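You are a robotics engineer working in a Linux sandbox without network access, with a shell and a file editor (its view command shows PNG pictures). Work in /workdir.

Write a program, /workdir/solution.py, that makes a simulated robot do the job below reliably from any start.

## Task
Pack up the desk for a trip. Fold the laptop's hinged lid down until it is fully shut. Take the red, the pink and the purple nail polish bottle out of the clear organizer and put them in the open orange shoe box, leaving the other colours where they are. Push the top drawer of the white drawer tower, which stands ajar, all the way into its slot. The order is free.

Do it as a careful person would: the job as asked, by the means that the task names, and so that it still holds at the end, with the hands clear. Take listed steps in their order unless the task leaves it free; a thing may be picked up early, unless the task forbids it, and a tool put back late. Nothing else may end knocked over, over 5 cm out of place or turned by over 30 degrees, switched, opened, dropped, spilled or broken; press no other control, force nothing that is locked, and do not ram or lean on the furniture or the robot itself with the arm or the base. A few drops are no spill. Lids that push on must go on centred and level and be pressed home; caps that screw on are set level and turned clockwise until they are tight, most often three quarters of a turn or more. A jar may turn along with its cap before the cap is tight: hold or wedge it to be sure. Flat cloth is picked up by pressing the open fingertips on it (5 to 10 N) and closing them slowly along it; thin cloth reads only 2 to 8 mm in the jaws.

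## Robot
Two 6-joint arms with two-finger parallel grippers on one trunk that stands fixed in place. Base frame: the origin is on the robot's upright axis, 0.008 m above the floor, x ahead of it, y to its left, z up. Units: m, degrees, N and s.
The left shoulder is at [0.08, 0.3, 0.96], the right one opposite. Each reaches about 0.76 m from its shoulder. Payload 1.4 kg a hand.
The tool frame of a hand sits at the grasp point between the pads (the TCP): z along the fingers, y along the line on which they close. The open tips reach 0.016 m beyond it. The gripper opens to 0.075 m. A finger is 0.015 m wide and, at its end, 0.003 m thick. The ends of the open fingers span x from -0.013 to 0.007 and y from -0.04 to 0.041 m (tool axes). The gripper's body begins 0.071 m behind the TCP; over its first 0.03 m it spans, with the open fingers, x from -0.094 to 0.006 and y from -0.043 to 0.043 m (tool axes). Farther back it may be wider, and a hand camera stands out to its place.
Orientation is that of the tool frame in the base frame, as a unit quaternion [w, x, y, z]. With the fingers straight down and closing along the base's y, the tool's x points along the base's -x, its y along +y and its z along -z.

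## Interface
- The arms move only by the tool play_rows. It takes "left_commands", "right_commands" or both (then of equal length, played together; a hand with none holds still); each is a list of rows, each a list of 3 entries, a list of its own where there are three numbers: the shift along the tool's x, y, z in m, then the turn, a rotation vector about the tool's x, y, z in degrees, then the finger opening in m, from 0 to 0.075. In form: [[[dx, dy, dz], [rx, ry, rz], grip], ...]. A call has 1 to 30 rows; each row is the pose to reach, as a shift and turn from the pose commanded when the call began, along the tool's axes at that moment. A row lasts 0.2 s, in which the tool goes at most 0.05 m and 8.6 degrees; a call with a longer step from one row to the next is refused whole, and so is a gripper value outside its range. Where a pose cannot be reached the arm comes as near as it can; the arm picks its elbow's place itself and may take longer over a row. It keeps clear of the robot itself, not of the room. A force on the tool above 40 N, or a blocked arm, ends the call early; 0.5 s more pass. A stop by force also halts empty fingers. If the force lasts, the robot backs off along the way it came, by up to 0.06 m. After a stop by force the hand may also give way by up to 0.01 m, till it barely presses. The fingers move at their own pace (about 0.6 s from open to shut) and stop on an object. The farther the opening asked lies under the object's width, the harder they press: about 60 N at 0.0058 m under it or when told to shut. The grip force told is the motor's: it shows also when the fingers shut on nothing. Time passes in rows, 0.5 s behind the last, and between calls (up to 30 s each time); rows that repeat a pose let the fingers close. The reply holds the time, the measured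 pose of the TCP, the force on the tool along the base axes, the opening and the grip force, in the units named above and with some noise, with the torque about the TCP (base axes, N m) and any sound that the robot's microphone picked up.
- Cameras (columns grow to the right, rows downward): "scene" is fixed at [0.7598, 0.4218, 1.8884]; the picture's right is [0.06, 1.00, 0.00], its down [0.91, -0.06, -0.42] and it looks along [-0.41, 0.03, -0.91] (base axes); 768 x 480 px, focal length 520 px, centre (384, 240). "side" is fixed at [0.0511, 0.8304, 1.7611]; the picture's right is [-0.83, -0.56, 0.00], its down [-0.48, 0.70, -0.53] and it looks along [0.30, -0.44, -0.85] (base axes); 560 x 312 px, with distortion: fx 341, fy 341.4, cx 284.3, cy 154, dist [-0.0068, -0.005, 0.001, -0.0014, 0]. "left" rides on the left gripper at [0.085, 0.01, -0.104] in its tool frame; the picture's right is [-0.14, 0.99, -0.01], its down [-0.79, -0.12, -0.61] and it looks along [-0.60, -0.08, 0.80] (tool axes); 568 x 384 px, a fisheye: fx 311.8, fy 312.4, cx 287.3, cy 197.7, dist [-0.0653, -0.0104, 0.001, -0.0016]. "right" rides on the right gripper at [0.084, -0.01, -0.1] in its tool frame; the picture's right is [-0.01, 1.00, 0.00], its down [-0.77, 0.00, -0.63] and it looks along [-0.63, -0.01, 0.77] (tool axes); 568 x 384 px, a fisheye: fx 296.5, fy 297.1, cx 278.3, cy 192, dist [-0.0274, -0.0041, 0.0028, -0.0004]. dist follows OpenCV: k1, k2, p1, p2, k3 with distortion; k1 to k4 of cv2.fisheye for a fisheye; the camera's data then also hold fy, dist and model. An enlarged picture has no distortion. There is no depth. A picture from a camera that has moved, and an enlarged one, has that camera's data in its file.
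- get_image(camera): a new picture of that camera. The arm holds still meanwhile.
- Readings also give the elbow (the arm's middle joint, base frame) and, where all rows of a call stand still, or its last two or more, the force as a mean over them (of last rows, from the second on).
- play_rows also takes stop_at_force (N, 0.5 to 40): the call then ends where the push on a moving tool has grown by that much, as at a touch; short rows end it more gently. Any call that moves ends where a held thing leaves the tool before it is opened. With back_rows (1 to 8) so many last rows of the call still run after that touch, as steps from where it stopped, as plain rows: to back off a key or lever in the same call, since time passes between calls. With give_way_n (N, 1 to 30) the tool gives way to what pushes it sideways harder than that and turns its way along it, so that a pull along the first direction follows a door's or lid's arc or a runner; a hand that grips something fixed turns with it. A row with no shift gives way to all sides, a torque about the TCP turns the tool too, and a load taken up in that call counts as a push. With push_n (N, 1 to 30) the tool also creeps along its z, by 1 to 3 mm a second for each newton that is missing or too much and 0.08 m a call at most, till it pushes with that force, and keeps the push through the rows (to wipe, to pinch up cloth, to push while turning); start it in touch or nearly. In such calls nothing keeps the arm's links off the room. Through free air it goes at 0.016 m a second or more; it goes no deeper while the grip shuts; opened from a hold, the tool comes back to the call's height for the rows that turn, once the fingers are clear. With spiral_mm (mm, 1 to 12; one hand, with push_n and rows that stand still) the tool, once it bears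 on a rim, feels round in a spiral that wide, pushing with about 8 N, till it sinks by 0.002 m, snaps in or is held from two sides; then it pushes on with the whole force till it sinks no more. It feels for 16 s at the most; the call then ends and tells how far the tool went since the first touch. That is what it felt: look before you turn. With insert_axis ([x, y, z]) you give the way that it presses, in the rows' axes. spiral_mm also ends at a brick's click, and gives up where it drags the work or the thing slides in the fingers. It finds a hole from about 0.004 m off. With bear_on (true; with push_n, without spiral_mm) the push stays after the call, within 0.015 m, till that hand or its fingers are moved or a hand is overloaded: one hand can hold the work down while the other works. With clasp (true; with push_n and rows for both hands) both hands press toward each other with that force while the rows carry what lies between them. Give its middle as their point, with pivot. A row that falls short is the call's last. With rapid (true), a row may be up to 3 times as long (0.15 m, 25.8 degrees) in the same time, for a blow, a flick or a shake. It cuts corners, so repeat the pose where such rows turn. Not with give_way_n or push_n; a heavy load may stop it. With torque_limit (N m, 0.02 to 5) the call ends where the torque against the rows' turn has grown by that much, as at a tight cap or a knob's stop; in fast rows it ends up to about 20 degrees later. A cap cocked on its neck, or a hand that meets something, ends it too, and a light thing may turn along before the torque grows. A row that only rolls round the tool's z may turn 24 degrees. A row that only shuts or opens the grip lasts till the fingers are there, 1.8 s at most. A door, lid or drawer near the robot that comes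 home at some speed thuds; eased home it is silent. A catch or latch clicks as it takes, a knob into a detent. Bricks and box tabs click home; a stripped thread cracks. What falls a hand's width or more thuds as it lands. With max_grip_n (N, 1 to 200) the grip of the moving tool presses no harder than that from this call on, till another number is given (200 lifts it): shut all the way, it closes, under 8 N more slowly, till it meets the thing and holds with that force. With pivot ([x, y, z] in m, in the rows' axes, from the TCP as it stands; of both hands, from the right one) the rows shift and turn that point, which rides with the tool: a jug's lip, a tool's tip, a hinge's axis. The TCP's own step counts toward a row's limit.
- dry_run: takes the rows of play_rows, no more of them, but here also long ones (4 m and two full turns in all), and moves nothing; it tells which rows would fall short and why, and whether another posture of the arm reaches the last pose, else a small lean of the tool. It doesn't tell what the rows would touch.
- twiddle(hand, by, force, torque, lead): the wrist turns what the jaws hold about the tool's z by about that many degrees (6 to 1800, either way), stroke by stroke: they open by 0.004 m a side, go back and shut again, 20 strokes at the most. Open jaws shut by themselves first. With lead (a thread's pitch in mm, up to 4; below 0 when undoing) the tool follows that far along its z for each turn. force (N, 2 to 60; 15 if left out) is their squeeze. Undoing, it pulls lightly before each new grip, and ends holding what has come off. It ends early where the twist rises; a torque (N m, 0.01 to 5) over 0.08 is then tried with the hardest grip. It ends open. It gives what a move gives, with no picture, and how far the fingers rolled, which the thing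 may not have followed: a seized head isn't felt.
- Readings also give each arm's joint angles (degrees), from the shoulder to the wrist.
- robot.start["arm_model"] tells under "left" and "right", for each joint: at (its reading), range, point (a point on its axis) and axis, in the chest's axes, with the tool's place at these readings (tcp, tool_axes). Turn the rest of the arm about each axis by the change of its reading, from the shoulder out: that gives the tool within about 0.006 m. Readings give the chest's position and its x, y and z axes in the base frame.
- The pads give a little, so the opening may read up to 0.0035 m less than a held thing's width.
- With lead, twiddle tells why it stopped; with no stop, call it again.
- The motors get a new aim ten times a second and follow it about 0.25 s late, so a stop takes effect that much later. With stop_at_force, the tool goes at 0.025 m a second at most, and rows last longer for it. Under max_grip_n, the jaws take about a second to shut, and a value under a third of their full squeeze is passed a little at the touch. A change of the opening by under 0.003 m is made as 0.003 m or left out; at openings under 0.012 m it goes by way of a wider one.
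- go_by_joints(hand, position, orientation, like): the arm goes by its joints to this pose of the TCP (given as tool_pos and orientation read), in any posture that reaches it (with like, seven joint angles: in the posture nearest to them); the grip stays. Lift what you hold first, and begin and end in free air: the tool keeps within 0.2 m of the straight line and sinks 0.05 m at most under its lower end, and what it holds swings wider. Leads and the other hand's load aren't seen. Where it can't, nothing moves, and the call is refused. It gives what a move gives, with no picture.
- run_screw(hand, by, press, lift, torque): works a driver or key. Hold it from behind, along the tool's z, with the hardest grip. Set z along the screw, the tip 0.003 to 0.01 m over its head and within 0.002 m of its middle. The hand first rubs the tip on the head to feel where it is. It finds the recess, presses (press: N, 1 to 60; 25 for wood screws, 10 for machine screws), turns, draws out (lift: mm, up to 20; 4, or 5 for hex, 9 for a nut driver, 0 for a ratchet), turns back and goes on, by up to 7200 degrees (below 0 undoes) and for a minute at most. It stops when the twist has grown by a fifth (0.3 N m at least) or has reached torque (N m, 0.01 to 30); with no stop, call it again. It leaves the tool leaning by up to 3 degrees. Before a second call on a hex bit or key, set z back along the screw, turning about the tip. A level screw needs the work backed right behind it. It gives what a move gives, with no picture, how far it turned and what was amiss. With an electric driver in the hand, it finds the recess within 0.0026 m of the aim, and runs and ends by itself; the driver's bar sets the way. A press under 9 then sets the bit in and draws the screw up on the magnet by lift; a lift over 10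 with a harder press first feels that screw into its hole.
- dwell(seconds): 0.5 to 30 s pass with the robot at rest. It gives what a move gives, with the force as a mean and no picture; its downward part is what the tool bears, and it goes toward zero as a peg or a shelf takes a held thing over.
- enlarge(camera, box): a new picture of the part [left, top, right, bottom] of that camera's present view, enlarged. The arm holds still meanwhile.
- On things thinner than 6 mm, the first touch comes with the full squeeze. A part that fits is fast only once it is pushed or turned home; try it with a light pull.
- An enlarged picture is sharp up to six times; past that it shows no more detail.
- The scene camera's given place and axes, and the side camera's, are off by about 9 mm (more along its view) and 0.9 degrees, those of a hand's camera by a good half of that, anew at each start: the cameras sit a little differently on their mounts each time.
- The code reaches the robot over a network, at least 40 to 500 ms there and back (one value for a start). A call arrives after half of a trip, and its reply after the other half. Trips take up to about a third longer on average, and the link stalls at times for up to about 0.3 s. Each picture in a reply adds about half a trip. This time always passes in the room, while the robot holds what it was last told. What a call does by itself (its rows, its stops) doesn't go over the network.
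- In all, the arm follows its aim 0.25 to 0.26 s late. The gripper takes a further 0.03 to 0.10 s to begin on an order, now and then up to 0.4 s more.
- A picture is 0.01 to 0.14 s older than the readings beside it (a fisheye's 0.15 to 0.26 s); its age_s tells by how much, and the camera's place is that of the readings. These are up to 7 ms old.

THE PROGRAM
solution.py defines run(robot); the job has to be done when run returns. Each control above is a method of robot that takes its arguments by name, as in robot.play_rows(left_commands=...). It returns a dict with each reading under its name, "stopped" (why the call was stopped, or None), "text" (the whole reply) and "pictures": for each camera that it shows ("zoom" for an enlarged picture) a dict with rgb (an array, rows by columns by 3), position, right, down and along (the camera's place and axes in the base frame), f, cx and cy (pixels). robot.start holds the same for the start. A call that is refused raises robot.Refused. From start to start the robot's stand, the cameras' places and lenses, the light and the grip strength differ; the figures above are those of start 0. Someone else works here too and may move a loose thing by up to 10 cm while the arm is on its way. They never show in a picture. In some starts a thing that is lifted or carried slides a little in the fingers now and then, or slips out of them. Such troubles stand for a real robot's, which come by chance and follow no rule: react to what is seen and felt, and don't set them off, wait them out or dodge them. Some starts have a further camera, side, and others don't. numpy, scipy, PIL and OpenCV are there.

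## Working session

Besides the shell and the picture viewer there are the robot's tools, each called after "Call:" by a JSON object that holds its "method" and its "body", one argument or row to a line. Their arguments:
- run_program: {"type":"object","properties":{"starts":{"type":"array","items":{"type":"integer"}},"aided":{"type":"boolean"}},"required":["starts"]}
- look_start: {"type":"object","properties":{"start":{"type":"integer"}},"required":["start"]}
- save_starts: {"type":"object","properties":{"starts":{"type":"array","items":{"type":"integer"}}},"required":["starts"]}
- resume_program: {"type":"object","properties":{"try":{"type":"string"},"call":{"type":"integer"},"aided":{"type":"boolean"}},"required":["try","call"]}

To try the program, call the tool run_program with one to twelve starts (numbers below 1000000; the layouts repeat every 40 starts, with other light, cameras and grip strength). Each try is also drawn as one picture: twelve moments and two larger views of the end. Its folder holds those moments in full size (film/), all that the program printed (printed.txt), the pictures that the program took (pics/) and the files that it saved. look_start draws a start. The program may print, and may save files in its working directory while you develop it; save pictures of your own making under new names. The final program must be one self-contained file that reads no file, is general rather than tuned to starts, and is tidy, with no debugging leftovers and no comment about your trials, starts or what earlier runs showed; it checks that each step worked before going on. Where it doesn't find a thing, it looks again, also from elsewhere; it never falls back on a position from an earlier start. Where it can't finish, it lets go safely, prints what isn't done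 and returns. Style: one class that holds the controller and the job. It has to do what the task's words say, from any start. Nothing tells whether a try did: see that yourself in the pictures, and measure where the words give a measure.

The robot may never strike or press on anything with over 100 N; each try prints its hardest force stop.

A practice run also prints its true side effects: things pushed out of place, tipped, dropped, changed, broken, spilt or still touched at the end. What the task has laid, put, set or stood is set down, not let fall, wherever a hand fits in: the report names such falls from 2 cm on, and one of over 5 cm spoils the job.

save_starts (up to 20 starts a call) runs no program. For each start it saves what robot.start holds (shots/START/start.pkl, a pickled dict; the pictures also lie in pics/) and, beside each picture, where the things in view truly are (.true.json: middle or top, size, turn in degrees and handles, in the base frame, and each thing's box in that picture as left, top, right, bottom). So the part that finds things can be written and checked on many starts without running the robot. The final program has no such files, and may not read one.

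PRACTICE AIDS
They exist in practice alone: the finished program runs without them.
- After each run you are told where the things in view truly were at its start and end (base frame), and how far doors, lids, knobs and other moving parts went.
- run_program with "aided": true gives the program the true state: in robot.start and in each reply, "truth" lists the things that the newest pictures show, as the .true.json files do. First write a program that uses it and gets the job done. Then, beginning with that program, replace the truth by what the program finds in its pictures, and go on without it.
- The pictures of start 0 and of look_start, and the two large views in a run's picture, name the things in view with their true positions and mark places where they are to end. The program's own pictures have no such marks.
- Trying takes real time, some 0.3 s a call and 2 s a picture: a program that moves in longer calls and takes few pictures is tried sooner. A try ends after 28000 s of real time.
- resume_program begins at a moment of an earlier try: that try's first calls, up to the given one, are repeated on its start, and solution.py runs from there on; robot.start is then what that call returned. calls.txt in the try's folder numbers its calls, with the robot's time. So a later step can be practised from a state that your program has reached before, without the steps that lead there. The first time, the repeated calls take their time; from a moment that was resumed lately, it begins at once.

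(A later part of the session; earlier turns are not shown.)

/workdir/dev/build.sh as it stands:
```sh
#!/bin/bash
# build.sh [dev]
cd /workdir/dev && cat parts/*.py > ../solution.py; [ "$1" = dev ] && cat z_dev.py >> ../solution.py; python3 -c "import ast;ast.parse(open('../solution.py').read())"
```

```bash
cd /workdir && cat dev/parts/e_find.py
```

```text
    def adopt(self, fits, name, least):
        """Take over the best of some fits if enough of the thing's edges matched."""
        world, shares = max(fits, key=lambda fit: fit[1][name], default=(None, {name: 0}))
        if shares[name] >= least:
            self.world = world
        return shares[name] >= least

    def find_desk(self, view):
        """Place the furniture by a fixed camera; once that is done, the camera by the furniture."""
        name = view["name"]
        if "box" in self.world:
            fit = self.fit(view, ["furniture", "box"], {name: (0.012, 0.012, 0.018, 1.1, 1.1, 1.1)})
            return self.adopt([fit], "furniture", 0.5)
        doubts = {"desk": (0.025, 0.025, 0.01, 3), name: (0, 0, 0, 0.5, 0.5, 0.5)}
        fits = [self.fit(view, ["furniture"], doubts, world={**self.world, "desk": guess})
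                for guess in guess_desks(view)]
        found = self.adopt(fits, "furniture", 0.6)
        return found and self.find_drawer(view, 0) and self.find_box(view)

    def find_drawer(self, view, least=0.5):
        guesses = [{**self.world, "drawer": out} for out in np.arange(0, 0.13, 0.007)[:, None]]
        fits = [self.fit(view, ["drawer"], {"drawer": (0.01,)}, False, guess) for guess in guesses]
        return self.adopt(fits, "drawer", least)

    def find_box(self, view):
        if "box" in self.world:
            fits = [self.fit(view, ["box"], {"box": (0.003, 0.003, 0.5, 0.003)}, False)]
            if self.adopt(fits, "box", 0.7):
                return True
            fits.append(self.fit(view, ["box"], {"box": (0.05, 0.05, 10, 0.003)}))
            return self.adopt(fits, "box", 0.45)
        fits = [self.fit(view, ["box"], {"box": (0.06, 0.06, 8, 0.05)},
                         world={**self.world, "box": np.array([0.25, y, 0, 1])})
                for y in np.arange(DESK_TOP[2] + 0.12, DESK_TOP[3], 0.15)]
        return self.adopt(fits, "box", 0.45)

    def find_organizer(self, view):
        """Note the bottles on the tower by their black caps, and the clear tray around them."""
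        levels = ORGANIZER_FLOOR + np.linspace(*sized(self.world, BOTTLE_CAP)[1:3], 4)
        plans, (grid, *_) = zip(*(self.plan_view(view, cap_mask(view), level) for level in levels))
        plan = np.mean(plans, axis=0)
        caps = cv2.GaussianBlur(plan, (0, 0), 2) - cv2.GaussianBlur(plan, (0, 0), 10)
        caps *= distance_to(block(*TOWER_TOP, 0, 1), grid) < -0.01
        self.bystanders = list(peaks(caps, grid * (X + Y) + ORGANIZER_FLOOR * Z, 0.4, 14))
        if not self.bystanders:
            return False
        x, y, _ = np.mean(self.bystanders, axis=0)
        guess = {"organizer": np.array([x + 0.035, y, 0, 0.165, 0.22]), **self.world}
        doubts = {"organizer": (0.02, 0.02, 8, 0.008, 0.014)}
        return self.adopt([self.fit(view, ["organizer"], doubts, world=guess)], "organizer", 0.3)

    def in_box(self, place):
        return outside(box_pose(self.world), BOX_SIZE[:2] * self.world["box"][3], place) < 0

    def beside_organizer(self, place):
        return outside(organizer_pose(self.world), self.world["organizer"][3:], place)

    def ground(self, place):
        """Height of what a bottle at this place rests on."""
        if place[1] > DESK_TOP[2]:
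            return DESK_LEVEL + BOX_WALL * self.in_box(place)
        return ORGANIZER_FLOOR * (self.beside_organizer(place) < 0)

    def plan_view(self, view, image, level):
        """An image as it lies on a level plane over the tower and the desk, and its grid."""
        x, y = np.meshgrid(np.arange(-0.06, 0.6, 0.002), np.arange(-0.18, 0.74, 0.002))
        grid = np.dstack([x, y, np.full_like(x, level)])
        pixels = project(view, within(self.camera_pose(view, self.world), grid))
        return np.nan_to_num(sample(image.astype(np.float32), pixels)), grid

    def patches(self, view, name, colour, dark):
        """Where a bottle was last seen, and places where its colour shows beside a black cap."""
        if name in self.world:
            yield apply(bottle_pose(self.world, name), 0.015 * Z)
        plan, grid = self.plan_view(view, np.dstack([colour, dark]), 0.022)
        blobs = cv2.GaussianBlur(plan, (0, 0), 4) - 1.5 * cv2.GaussianBlur(plan, (0, 0), 14)
        capped = cv2.dilate(blobs[..., 1], np.ones((51, 51))) > 0.08
        tower, desk = (distance_to(block(*top, -1, 1), grid) for top in (TOWER_TOP, DESK_TOP))
        overhang = np.minimum(tower, desk)
        scores = blobs[..., 0] - 20 * overhang.clip(-0.025, 0)
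        scores *= capped & (overhang < 0.011) & (blobs[..., 0] > 0.08)
        for other in filter(self.packed, POLISH.keys() - {name}):
            middle = apply(bottle_pose(self.world, other), 0.02 * Z)
            scores *= np.linalg.norm(grid - middle, axis=2) > 0.022
        yield from peaks(scores, grid, 0.08, 6)

    def find_bottle(self, view, name):
        """Try each patch of a bottle's colour for a bottle that stands, lies or leans.

        Returns how convincing the best of them is, from 0 to 1, and its entry.
        """
        colour, dark = polish_mask(view, name), cap_mask(view)
        masks = np.dstack([colour + 0.5 * (dark & ~colour), dark]).astype(np.float32)
        best = 0.0, None
        for place, tilt in itertools.product(self.patches(view, name, colour, dark), TILTS):
            leans = 0 < tilt < 90
            propped = self.beside_organizer(place) < 0.04 or self.in_box(place)
            if best[0] > 0.7 or (leans and not propped):
                continue
            entries = resting_entries(place * (X + Y) + self.ground(place) * Z, tilt)
            filled = self.likeness(view, entries, masks)
            if filled.max() > 0.3:
                doubts = {name: (0.003, 0.003, 0.001, 0, 10 * leans, 10 * (tilt > 0))}
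                world, shares = self.fit(view, [name], doubts,
                                         world={**self.world, name: entries[filled.argmax()]})
                likeness, = self.likeness(view, world[name][None], masks)
                merit = TILTS[tilt] * shares[name] ** 0.5 * likeness
                best = max(best, (merit, world[name]), key=lambda guess: guess[0])
        return best

    def likeness(self, view, entries, masks):
        """How well the masks fill each bottle's body and cap, with none of its colour around."""
        camera, axes, likeness = self.camera_pose(view, self.world), axes_of(entries), 1.0
        spread = np.array(list(itertools.product((-0.4, 0.4), repeat=3)) * 4)
        for part, shape in enumerate((BOTTLE_BODY, BOTTLE_CAP)):
            radius, foot, top, *_ = sized(self.world, shape)
            heights = np.linspace(foot + 0.7 * radius, top - 0.7 * radius, 4).repeat(8)[:, None]
            points = entries[:, None, :3] + heights * axes[:, None] + radius * spread
            filled = np.nan_to_num(sample(masks, project(view, within(camera, points))))[..., part]
            seen = in_sight(self.world, camera[:3, 3], points)
            likeness = likeness * (filled * seen).sum(1) / np.maximum(seen.sum(1), 10)
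        angles = np.linspace(0, 2 * np.pi, 16, endpoint=False)[:, None]
        ring = 0.03 * (np.cos(angles) * camera[:3, 0] + np.sin(angles) * camera[:3, 1])
        ring = ring + (entries[:, :3] + axes * BOTTLE_BODY[2] / 2)[:, None]
        around = sample(masks, project(view, within(camera, ring)))[..., 0] > 0.75
        return likeness * (1 - 2 * around.mean(1))

    def close_up(self, view, region):
        """An enlarged picture of the part of a view that holds a block."""
        pose, half, _ = region
        corners = apply(pose, list(itertools.product((-1, 1), repeat=3)) * half)
        pixels = project(view, within(self.camera_pose(view, self.world), corners))
        size = np.array(view["rgb"].shape[1::-1])
        low = np.clip(pixels.min(0), 0, size - 60)
        high = np.clip(pixels.max(0), low + 60, size)
        return self.picture(view["name"], np.concatenate([low, high]).astype(int).tolist())

    def overviews(self):
        """Pictures of the fixed cameras, from the first one on that shows where the box is."""
        found = False
        for camera in ("scene", "side"):
            if camera in self.robot.start["pictures"]:
                view = self.picture(camera)
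                if camera in self.located or self.find_desk(view):
                    self.located.add(camera)
                    found = found or self.find_box(view)
                    if found:
                        yield view

    def vantages(self):
        """Pictures in which to look for bottles, the handiest first."""
        found = False
        for view in self.overviews():
            reach = self.world["box"][1] + 0.13
            view = self.close_up(view, block(-0.03, 0.43, -0.16, reach, 0, BOX_SIZE[2]))
            found = found or self.find_organizer(view)
            if found:
                yield view
        if not found:
            raise RuntimeError("the desk, the shoe box and the organizer were not all found")
        for hands, place in ((SHOULDERS, apply(organizer_pose(self.world), (-0.09, 0.05, 0))),
                             (["left"], apply(box_pose(self.world), -0.09 * X))):
            with contextlib.suppress(RuntimeError):
                yield self.inspect(hands, place)

    def survey(self):
        """With the arms out of the way, find the box and the bottles outside it anew."""
        merits = {name: 0.3 for name in POLISH if not self.packed(name)}
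        self.world = {key: value for key, value in self.world.items() if key not in merits}
        for view in self.vantages():
            for name in merits:
                merit, entry = self.find_bottle(view, name)
                if merit > merits[name]:
                    merits[name], self.world[name] = merit, entry
            merits = {name: merit for name, merit in merits.items() if merit < 0.55}
            if not merits:
                break
        for name in POLISH.keys() & self.world.keys():
            cap = apply(bottle_pose(self.world, name), 0.055 * Z)
            self.bystanders = [p for p in self.bystanders if np.linalg.norm((p - cap)[:2]) > 0.022]

    def inspect(self, hands, place):
        """Look down at a place from in front of it with the hand that gets there best."""
        height, stances = place[2] + (0.29 if self.in_box(place) else 0.24), []
        for yaw, back in itertools.product(range(-30, 31, 15), (0.09, 0.12, 0.16, 0.2, 0.24)):
            eye = apply(frame(place * (X + Y), yaw * Z), (-back, 0, min(height, 2.8 * back)))
            stances.extend(stances_at([eye], [yaw], range(10, 36, 5), HAND_CAMERA))
        stances = np.array(stances)
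        eyes = eyes_of(stances)
        dislike = np.abs(stances[:, 3:5]) @ (0.002, 0.01)
        dislike += ~in_sight(self.world, eyes, place + 0.015 * Z)
        dislike += np.abs(np.linalg.norm((eyes - place)[:, :2], axis=1) - 0.16)
        options = []
        for hand in hands:
            cost = self.rate(hand, stances, opening=WIDE) + dislike
            options.append((cost.min(), hand, stances[cost.argmin()]))
        _, hand, stance = min(options)
        self.go(hand, stance)
        self.grip(hand, WIDE)
        return self.look(hand)

    def look(self, hand, **things):
        """Find where a hand truly is by its camera; the things may shift within their doubts."""
        view = self.picture(hand)
        if self.opening[hand] == WIDE and self.mount_quality[hand] < 0.95:
            doubts = {hand + " mount": (0.004, 0.004, 0.008, 0.3, 0.3, 0.3)}
            fit = self.fit({**view, "log": view["whole"]}, ["fingers"], doubts)
            if self.adopt([fit], "fingers", max(0.65, self.mount_quality[hand])):
                self.mount_quality[hand] = fit[1]["fingers"]
        doubts = {hand: np.repeat((0.007, 1.5) if hand in self.located else (0.02, 3.5), 3),
                  "box": BOX_DOUBT, "bottle size": (0.02, 0.02), **things}
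        names = list(dict.fromkeys(["furniture", "box", *things]))
        world, shares = self.fit(view, names, doubts)
        if shares["box"] < 0.45 and next(self.overviews(), None):
            world, shares = self.fit(view, names, doubts)
        seen = all(shares[name] > (0.3 if name in POLISH else 0.45) for name in things)
        if seen and max(shares.values()) > 0.55:
            self.world = world
            self.located.add(hand)
        elif things or hand not in self.located:
            raise RuntimeError(f"the {hand} camera does not show what was expected")
        return view
```

```bash
cd /workdir && cat dev/parts/f_job.py; cat dev/z_dev.py; cat dev/sm dev/lg dev/ed.py
```

```text
    # ------------------------------------------------------------------ the laptop

    def find_laptop(self, hand):
        """Look along the desk from in front of it until the screen and the keys are seen."""
        self.grip(hand, WIDE)
        for along in self.world["box"][1] + np.array([0.23, 0.35, 0.12]):
            places = itertools.product((-0.04, 0.0, 0.04), [along], (0.3, 0.34))
            stances = stances_at(places, (0, 12), (20, 30, 40))
            self.go(hand, self.choose(hand, stances, stances @ (1, 0, 0, 0.002, 0.002, 0)))
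            if self.sees_screen(self.look(hand), along + 0.06):
                return True
        return False

    def sees_screen(self, view, along):
        fits = [self.fit(view, ["laptop"], {"laptop": (0.04, 0.05, 6, 10)},
                         world={**self.world, "laptop": np.array([0.29, y, 0, angle])})
                for y in (along - 0.1, along, along + 0.1) for angle in (45, 75, 105)]
        return self.adopt(fits, "laptop", 0.7)

    def hook(self, hand, angle, grasp=0.025, press=0.004):
        """The stance in which the shut fingers lie over the lid's free edge at this opening."""
        lid, yaw = lid_pose(self.world, angle), self.world["laptop"][2]
        x, y, _ = within(desk_pose(self.world) @ lid_pose(self.world, 0), SHOULDERS[hand])
        side = min(np.linspace(-0.04, 0.04, 5),
                   key=lambda side: abs(np.hypot(x + LID_LENGTH, y - side) - EASY_REACH))
        stances = []
        for pitch in np.arange(10, 86, 2.5):
            rise = np.radians(max(angle + pitch - 90, 0))
            tip = (grasp * np.cos(rise) + press - LID_LENGTH, side, LID_BACK + grasp * np.sin(rise))
            stances.extend(stances_at([apply(lid, tip)], [yaw], [pitch], FINGERTIP))
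        stances = np.array(stances)
        dislike = 0.1 * ((stances[:, 4] - 25 - 0.15 * angle) / 20) ** 2
        return self.choose(hand, stances, dislike, opening=SHUT, ignore=["laptop"])

    def shut_laptop(self):
        """Hook the shut fingers over the lid's edge and take it down along its arc."""
        hand = "left"
        gapes = self.find_laptop(hand)
        if "laptop" not in self.world:
            raise RuntimeError("no open laptop was seen")
        self.grip(hand, SHUT)
        self.go(hand, moved(self.hook(hand, self.world["laptop"][3]), (-0.025, 0, 0.045)))
        self.look(hand, **{"laptop": (0.003, 0.003, 0.7, 1.5)} if gapes else {})
        arc = [self.hook(hand, angle) for angle in np.linspace(self.world["laptop"][3], 0, 12)]
        self.follow(hand, [moved(arc[0], 0.03 * Z), moved(arc[0], 0.018 * Z)], 0.012)
        self.settle(hand, moved(arc[0], 0.018 * Z), 0.005)
        self.follow(hand, arc[0], 0.01)
        home = self.push_home(hand, arc)
        x, _, z = within(lid_pose(self.world, 0), apply(self.pose(hand), FINGERTIP))
        angle = 0 if home else max(np.degrees(np.arctan2(z, -x)), 0) + 5
        self.world["laptop"] = np.append(self.world["laptop"][:3], angle)
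        self.follow(hand, moved(self.stance(hand), (-0.02, 0, max(0.16 - z, 0.05))))
        if self.sees_screen(self.look(hand), self.world["laptop"][1]) or not home:
            raise RuntimeError("the laptop's lid is not shut")
        self.shut.add("laptop")

    # ------------------------------------------------------------------ the drawer

    def drawer_gap(self, hand):
        if not self.find_drawer(self.inspect([hand], np.array([-0.04, 0, -0.04]))):
            raise RuntimeError("the drawer's handle was not seen")
        return self.world["drawer"][0]

    def shut_drawer(self):
        """Push on the handle's bar with the back of the shut fingers."""
        x, z, radius, _ = DRAWER_HANDLE
        stances = stances_at([(x - radius, y, z) for y in (-0.012, 0, 0.012)],
                             range(-45, 46, 5), [55], KNUCKLE)
        back, options = -(self.world["drawer"][0] + 0.03) * X, []
        for hand in SHOULDERS:
            cost = self.rate(hand, stances, [back], opening=SHUT, ignore=["drawer"])
            cost += [0.005 * abs(stance[3]) + np.linalg.norm(self.give(hand, stance, 25 * X)) * 2
                     for stance in stances]
            options.append((cost.min(), hand, stances[cost.argmin()]))
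        _, hand, home = min(options)
        touch = moved(home, -max(self.drawer_gap(hand), 0.005) * X)
        self.grip(hand, SHUT)
        self.go(hand, moved(touch, -0.03 * X), 0.006)
        self.follow(hand, touch, 0.01)
        felt = self.push_home(hand, [touch, moved(home, 0.008 * X)])
        self.follow(hand, moved(self.stance(hand), -0.06 * X), 0.02)
        if self.drawer_gap(hand) > (0.007 if felt else 0.001):
            raise RuntimeError("the drawer is not home")
        self.shut.add("drawer")

    # ------------------------------------------------------------------ the bottles

    def box_spots(self):
        front = -BOX_SIZE[0] * self.world["box"][3] / 2
        depths = front + np.array([0.05, 0.06, 0.075, 0.09, 0.105, 0.135, 0.16])
        spots = list(itertools.product(depths, (0, -0.04, 0.04), [BOX_WALL]))
        return apply(box_pose(self.world), spots)

    def stands(self, name):
        return bottle_pose(self.world, name)[2, 2] > 0.95

    def strain(self, hand, stances, opening, *ignore):
        """Cost of holding a bottle in each of these stances, and of rising from it."""
        awkward = ((stances[:, 3:] - (0, 32, 0)) / (110, 45, 25)) ** 2
        return self.rate(hand, stances, [0.06 * Z], opening=opening, ignore=ignore) + awkward.sum(1)

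    def hold(self, name):
        """How far up a bottle to grip it, and its width there: the cap, unless it lies."""
        lies = bottle_pose(self.world, name)[2, 2] < 0.3
        return ((0.022, 0.028) if lies else (0.056, 0.0144)) * self.world["bottle size"][::-1]

    def grasps(self, hand, name):
        """Stances in which a hand may take a bottle, and their costs."""
        pose, (height, width) = bottle_pose(self.world, name), self.hold(name)
        place = apply(pose, height * Z)
        if not self.stands(name):
            yaws, leans = range(-120, 121, 10), range(-20, 21, 10)
            stances = stances_at([place + 0.004 * Z], yaws, PITCHES, PAD, leans)
            askew = poses_of(stances)[:, :3, 1] @ pose[:3, 2]
            return stances, self.strain(hand, stances, width + 0.01, name) / 3 + (askew / 0.2) ** 2
        stances = stances_at([place], YAWS, PITCHES, PAD)
        sights = np.linspace(apply(pose, 0.03 * Z), eyes_of(stances) + 0.02 * Z, 20, axis=1)
        clearance = np.ones(len(stances))
        for other in self.bottle_blocks([name]):
            clearance = np.minimum(clearance, distance_to(other, sights).min(1))
        hidden = np.clip(1 - clearance / 0.012, 0, 1.5)
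        return stances, self.strain(hand, stances, width + 0.02, name, "organizer") + hidden

    def plan_transfer(self, name):
        """The hand and the stance to take a bottle with; and, if that hand cannot bring it
        to the box, the spot on the tower where the other hand can take over."""
        spots = np.vstack([RELAY_SPOTS, self.box_spots()[:15]])
        stances = stances_at(spots + 0.056 * Z, YAWS, PITCHES, PAD)
        tilt = 0.5 * ((PITCHES[:, None] - PITCHES) / 8) ** 4 * self.stands(name)
        onward, via, plans = {}, {}, []
        for hand in SHOULDERS:
            cost = self.strain(hand, stances, 0.034, name).reshape(len(spots), len(YAWS), -1).min(1)
            via[hand], onward[hand] = cost, (cost[len(RELAY_SPOTS):].min(0) + tilt).min(1)
        for hand in SHOULDERS:
            grasps, cost = self.grasps(hand, name)
            pitches = np.searchsorted(PITCHES, grasps[:, 4])
            plans.append((cost + onward[hand][pitches], hand, grasps, None))
            for i, spot in enumerate(RELAY_SPOTS):
                rest = 1 + min((via[other][i] + onward[other]).min() for other in SHOULDERS)
                setting = (via[hand][i] + tilt).min(1)[pitches]
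                plans.append((cost + setting + rest, hand, grasps, [spot]))
        cost, hand, grasps, relays = min(plans, key=lambda plan: plan[0].min())
        if cost.min() > 20:
            raise RuntimeError(f"no hand can bring the {name} bottle to the box")
        return hand, grasps[cost.argmin()], relays

    def take_bottle(self, hand, name, grasp):
        """Close in on a bottle from above, looking again on the way, and lift it."""
        (height, width), fallen = self.hold(name), not self.stands(name)
        doubts = {name: (0.003, 0.003, 0.001, 0, 2 * fallen, 5 * fallen)}
        offset = moved(grasp, -apply(bottle_pose(self.world, name), height * Z))
        hover = max(grasp[2], 0.055) + 0.04 - grasp[2]

        def aim(shift):
            return moved(offset, apply(bottle_pose(self.world, name), height * Z) + shift)

        def look():
            eye, foot = apply(self.pose(hand), HAND_CAMERA), self.world[name][:3]
            self.look(hand, **doubts if in_sight(self.world, eye, foot) else {})

        self.grip(hand, width + 0.02)
        self.go(hand, aim(hover * Z), 0.004)
        look()
        self.settle(hand, aim((hover - 0.005) * Z), 0.003)
        self.follow(hand, aim(0.85 * width * Z), 0.01)
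        look()
        self.settle(hand, aim(0.7 * width * Z))
        self.grip(hand, width + 0.009)
        self.follow(hand, aim(-0.001 * Z), 0.006)
        self.settle(hand, aim(-0.001 * Z), 0.004, 2)
        self.held[hand] = name, np.linalg.inv(self.pose(hand)) @ bottle_pose(self.world, name)
        self.grip(hand, SHUT)
        self.follow(hand, [aim((0.005, -0.002, 0.025)), aim((0.005, -0.002, hover + 0.05))], 0.012)
        self.check_load(hand)

    def check_load(self, hand, **things):
        """Make sure that the bottle is still in the fingers, and see how it sits there."""
        name, seat = self.held[hand]
        if self.state[hand + "_grip_width"] < 0.006:
            raise RuntimeError(f"the {name} bottle is not in the fingers")
        view = self.look(hand, **things)
        pose = self.pose(hand) @ seat
        fits = [self.fit(view, [name], {name: (0.003, 0.003, 0.003, 4, 8, 0)},
                         world={**self.world, name: bottle_entry(frame(-slid * Z) @ pose)})
                for slid in (0, 0.007, 0.014)]
        if self.adopt(fits, name, 0.55):
            self.held[hand] = name, np.linalg.inv(self.pose(hand)) @ bottle_pose(self.world, name)

    def landing(self, hand, spots):
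        """The best stance that sets the held bottle on one of the spots, upright or flat.

        The spots near the first are kept free for the bottles that are still to come.
        """
        (name, seat), load = self.held[hand], self.load(hand)
        lean = np.clip(np.degrees(seat[1, 2]), -10, 10)
        drops = (0,) if seat[2, 2] < -0.3 < 0.2 < -seat[0, 2] else (0, 0.012, 0.024)
        places = [spot + drop * Z for spot in spots for drop in drops]
        stances = stances_at(places, YAWS[4:-4], PITCHES, load[0, :3], [lean])
        up = poses_of(stances)[:, 2, :3]
        stances[:, 2] -= (up @ (load - load[0])[:, :3].T - load[:, 3]).min(1)
        tilt = np.degrees(np.arccos((up @ seat[:3, 2]).clip(-1, 1)))
        cost = self.strain(hand, stances, self.state[hand + "_grip_width"] + 0.02)
        cost += np.minimum(0.5 * (tilt / 8) ** 4, 5 + ((tilt - 90) / 45) ** 2)
        dislike = 600 * np.tile(drops, len(spots))
        if len(spots) > 1 and any(other != name and not self.packed(other) for other in POLISH):
            dislike = dislike + 60 * (0.06 - np.linalg.norm(places - places[0], axis=1)).clip(0)
        return stances[np.argmin(cost + dislike.repeat(len(stances) // len(places)))]

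    def put_bottle(self, hand, relays=None):
        """Set the held bottle down in the box, or on one of the relay spots if any are given."""
        boxed = relays is None
        for height in (0.14 if boxed else 0.05, 0.015):
            goal = self.landing(hand, self.box_spots() if boxed else relays)
            self.go(hand, self.above(hand, goal, height), 0.002 + 0.05 * height)
            if height > 0.02:
                self.check_load(hand, **{"box": BOX_DOUBT} if boxed else {})
        self.set_down(hand, goal)

    def set_down(self, hand, stance):
        self.follow(hand, moved(stance, -0.002 * Z), 0.006)
        name, seat = self.held.pop(hand)
        self.world[name] = bottle_entry(self.pose(hand) @ seat)
        self.grip(hand, self.state[hand + "_grip_width"] + 0.02)
        self.follow(hand, [moved(stance, 0.02 * Z), self.above(hand, stance, 0.09)], 0.012)

    def above(self, hand, stance, height):
        """A stance so much higher, and drawn back as far as the lamp or the reach demands."""
        slants = np.arange(0, 0.5, 0.1)
        backward = frame(turn=stance[3] * Z)[:3, 0] * -height
        stances = np.array([moved(stance, height * Z + slant * backward) for slant in slants])
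        return self.choose(hand, stances, 0.5 * slants)

    def packed(self, name):
        return name in self.world and self.in_box(self.world[name][:3])

    def shows_cap(self, view, name):
        cap = apply(bottle_pose(self.world, name), [[0.06 * Z]])
        pixel = project(view, within(self.camera_pose(view, self.world), cap))
        return sample(cv2.blur(cap_mask(view).astype(np.float32), (25, 25)), pixel).item() > 0.1

    def confirm(self, hand, name):
        """See from close by where a bottle rests; behind the box's wall its cap will do."""
        view = self.inspect([hand], self.world[name][:3])
        merit, entry = self.find_bottle(view, name)
        if merit > 0.3:
            self.world[name] = entry
        elif not (self.packed(name) and self.shows_cap(view, name)):
            del self.world[name]
            raise RuntimeError(f"the {name} bottle is not where it was expected")

    def pack_bottle(self, name):
        if name not in self.world:
            raise RuntimeError(f"the {name} bottle was not found")
        seen_by = None
        for _ in range(8):
            if self.packed(name):
                return
            hand, grasp, relays = self.plan_transfer(name)
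            if hand != seen_by:
                self.confirm(seen_by := hand, name)
                continue
            self.take_bottle(hand, name, grasp)
            self.put_bottle(hand, relays)
            seen_by = None
            if relays is None:
                self.confirm(hand, name)
        raise RuntimeError(f"the {name} bottle is not in the box")

    # ------------------------------------------------------------------ the job

    def withdraw(self):
        """Set down what is held and park both arms."""
        for hand in SHOULDERS:
            if hand in self.held and self.state[hand + "_grip_width"] < 0.006:
                del self.world[self.held.pop(hand)[0]]
            if hand in self.held:
                self.put_bottle(hand, RELAY_SPOTS)
        for hand in SHOULDERS:
            self.park(hand) if "organizer" in self.world else self.tuck_in(hand)

    def let_go(self):
        """As a last resort, set what is held on whatever is right below it."""
        for hand, (_, seat) in list(self.held.items()):
            foot = apply(self.pose(hand), seat[:3, 3])
            self.set_down(hand, moved(self.stance(hand), (self.ground(foot) - foot[2]) * Z))
        self.withdraw()

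    def open_steps(self):
        parts = {"laptop": self.shut_laptop, "drawer": self.shut_drawer}
        steps = {f"shut the {name}": step for name, step in parts.items() if name not in self.shut}
        for name in itertools.filterfalse(self.packed, POLISH):
            steps[f"put the {name} bottle in the box"] = functools.partial(self.pack_bottle, name)
        return steps

    def attempt(self, label, step):
        try:
            step()
        except (RuntimeError, self.robot.Refused) as trouble:
            print(f"Could not {label} this time: {trouble}")
            self.failures[label] += 1
            return False
        return True

    def pack_up(self):
        """Work through the open steps; after any trouble, and at the end, look things over."""
        for _ in range(12):
            if self.attempt("get clear", self.withdraw) and self.attempt("look round", self.survey):
                steps = [(label, step) for label, step in self.open_steps().items()
                         if self.failures[label] < 4]
                if not steps:
                    break
                for label, step in sorted(steps, key=lambda item: self.failures[item[0]]):
                    if not self.attempt(label, step):
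                        break
        if not self.attempt("get clear", self.withdraw):
            self.attempt("let go", self.let_go)
        for label in self.open_steps():
            print(f"Not done: {label}")


def run(robot):
    DeskPacker(robot).pack_up()


# ---- development wrapper
import pickle, time, traceback, os
np.set_printoptions(precision=3, suppress=True, linewidth=220)
class Dev(DeskPacker):
    def __init__(s, robot):
        super().__init__(robot); s.f = open('log.txt', 'w'); s.n = 0; s.rec = []; s.last = None; s.depth = 0; s.seen = {}
    def say(s, *a):
        print(f"{s.state['time_s']:6.1f}", *a, file=s.f, flush=True)
    def play(s, hand, steps, **o):
        try: return super().play(hand, steps, **o)
        finally:
            t = [l for l in s.state['text'].split('\n') if not l.startswith(('left', 'right', 'chest', 'time_s'))]
            s.say('    ', hand[0], len(steps), s.stance(hand)[:3], s.stance(hand)[3:].round(0), 'F', s.force(hand).round(0), 'g', s.state[hand + '_grip_width'], s.state['stopped'] or '', 'SHORT ' + s.state['text'].split('as far as the arm can')[1][:90].split('\n')[0] if 'out of reach' in s.state['text'] else '', 'thud' * ('heard' in ' '.join(t)))
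    def flush(s):
        if s.last is None: return
        view, names = s.last; s.last = None; im = view['rgb'][:, :, ::-1].copy()
        try:
            w = s.world; names = [n for n in dict.fromkeys(names) if n == 'furniture' or w.get(n) is not None]
            if names:
                cam = s.camera_pose(view, w); l = trace(view, cam, np.concatenate([e for n in names for e in s.outlines([n], view, w, cam[:3, 3]).values()])); _, f, vis = nearest_edges(view, *l, 2)
                for q, g, v in zip(l[0], f, vis):
                    if v: cv2.circle(im, (int(q[0]), int(q[1])), 1, (0, 255, 0) if g else (255, 0, 255), -1)
        except Exception as e: s.say('draw', e)
        if view['name'] in s.opening: im = im[::-1, ::-1].copy()
        cv2.putText(im, str(s.n), (5, 22), 0, .8, (0, 255, 255), 2); cv2.imwrite(f'v{s.n:03d}.jpg', im)
    def picture(s, camera, box=None):
        s.flush(); v = super().picture(camera, box); s.n += 1; s.last = (v, [])
        s.rec.append(({k: x for k, x in v.items() if k not in ('log', 'whole')}, dict(s.world), {k: x for k, x in s.state.items() if k != 'pictures'}, dict(s.opening), list(s.bystanders), dict(s.held)))
        s.say('  pic', s.n, camera, box or ''); return v
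    def fit(s, view, names, doubts, *a, **k):
        w, sh = super().fit(view, names, doubts, *a, **k)
        if s.last: s.last[1].extend(names)
        if len(names) > 1 or names == ['fingers']: s.say('   fit', {n: round(float(x), 2) for n, x in sh.items()}, *[f'{n}:{w[n]}' for n in doubts])
        return w, sh
    def adopt(s, fits, name, least):
        r = super().adopt(fits, name, least); s.say('   adopt', name, r, np.sort([f[1][name] for f in fits])[::-1][:4], s.world.get(name, '')); return r
    def route(s, hand, goal):
        t = time.time(); p = super().route(hand, goal); g = s.gaps(hand, p)
        s.say('  route', hand, goal, 'n', len(p), 'gap', g.min().round(3), 'at', np.unravel_index(g.argmin(), g.shape)[0], 'obst', g.min(0).argmin(), 'of', g.shape[1], f'{time.time()-t:.1f}s'); return p
def _wrap(n):
    def f(s, *a, **k):
        (n in ('find_bottle','landing','plan_transfer')) or s.say('>', n, *[x for x in a if isinstance(x, str)]); t = time.time()
        try: r = getattr(DeskPacker, n)(s, *a, **k)
        except Exception as e: s.say('!!', n, repr(e)); raise
        if r is not None: s.say('<', n, *[x for x in a if isinstance(x, str)], str(r).replace('array','').replace('np.float64',''), f'{time.time()-t:.1f}s')
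        return r
    setattr(Dev, n, f)
for _n in 'shut_laptop shut_drawer plan_transfer take_bottle put_bottle landing survey withdraw find_bottle push_home'.split():
    if hasattr(DeskPacker, _n): _wrap(_n)
def run(robot):
    d = Dev(robot); t = time.time()
    try: d.pack_up()
    except Exception: print(traceback.format_exc()[-500:]); d.say(traceback.format_exc())
    d.flush(); pickle.dump(d.rec, open('rec.pkl', 'wb')); print('t', d.state['time_s'], round(time.time() - t), 'pics', d.n)
#!/bin/bash
# sm run pattern_from n_lines : show part of a log
/workdir/dev/lg /workdir/runs/$1/log.txt | awk -v p="$2" -v n="$3" -v k="${4:-1}" '$0~p{c++} c>=k{print; if(++m>=n) exit}' | sed -E 's/ n [0-9]+ gap/ gap/; s/ of [0-9]+ [.0-9]+s//; s/ box:\[[^]]*\]//' | cut -c1-${W:-120}
#!/bin/bash
sed -E 's/(left|right) joints allow[^]]*\]//; s/ bottle size:/ S/; s/  */ /g; s/\[ /[/g; s/ \]/]/g; s/([^0-9])0\./\1./g; s/ \. \. \.\]/]/g; s/\.([] ])/\1/g' "$@" | tr -d "'"
def sub(f,a,b,c=1):
    s=open('/workdir/dev/parts/'+f).read(); assert s.count(a)>=1,(f,a); open('/workdir/dev/parts/'+f,'w').write(s.replace(a,b,c))
def cut(f,start,end,new):
    s=open('/workdir/dev/parts/'+f).read(); i=s.index(start); j=s.index(end,i) if end else len(s); open('/workdir/dev/parts/'+f,'w').write(s[:i]+new+s[j:])
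```

```bash
cd /workdir/dev && ./build.sh dev && echo ok
```

```text
ok
```

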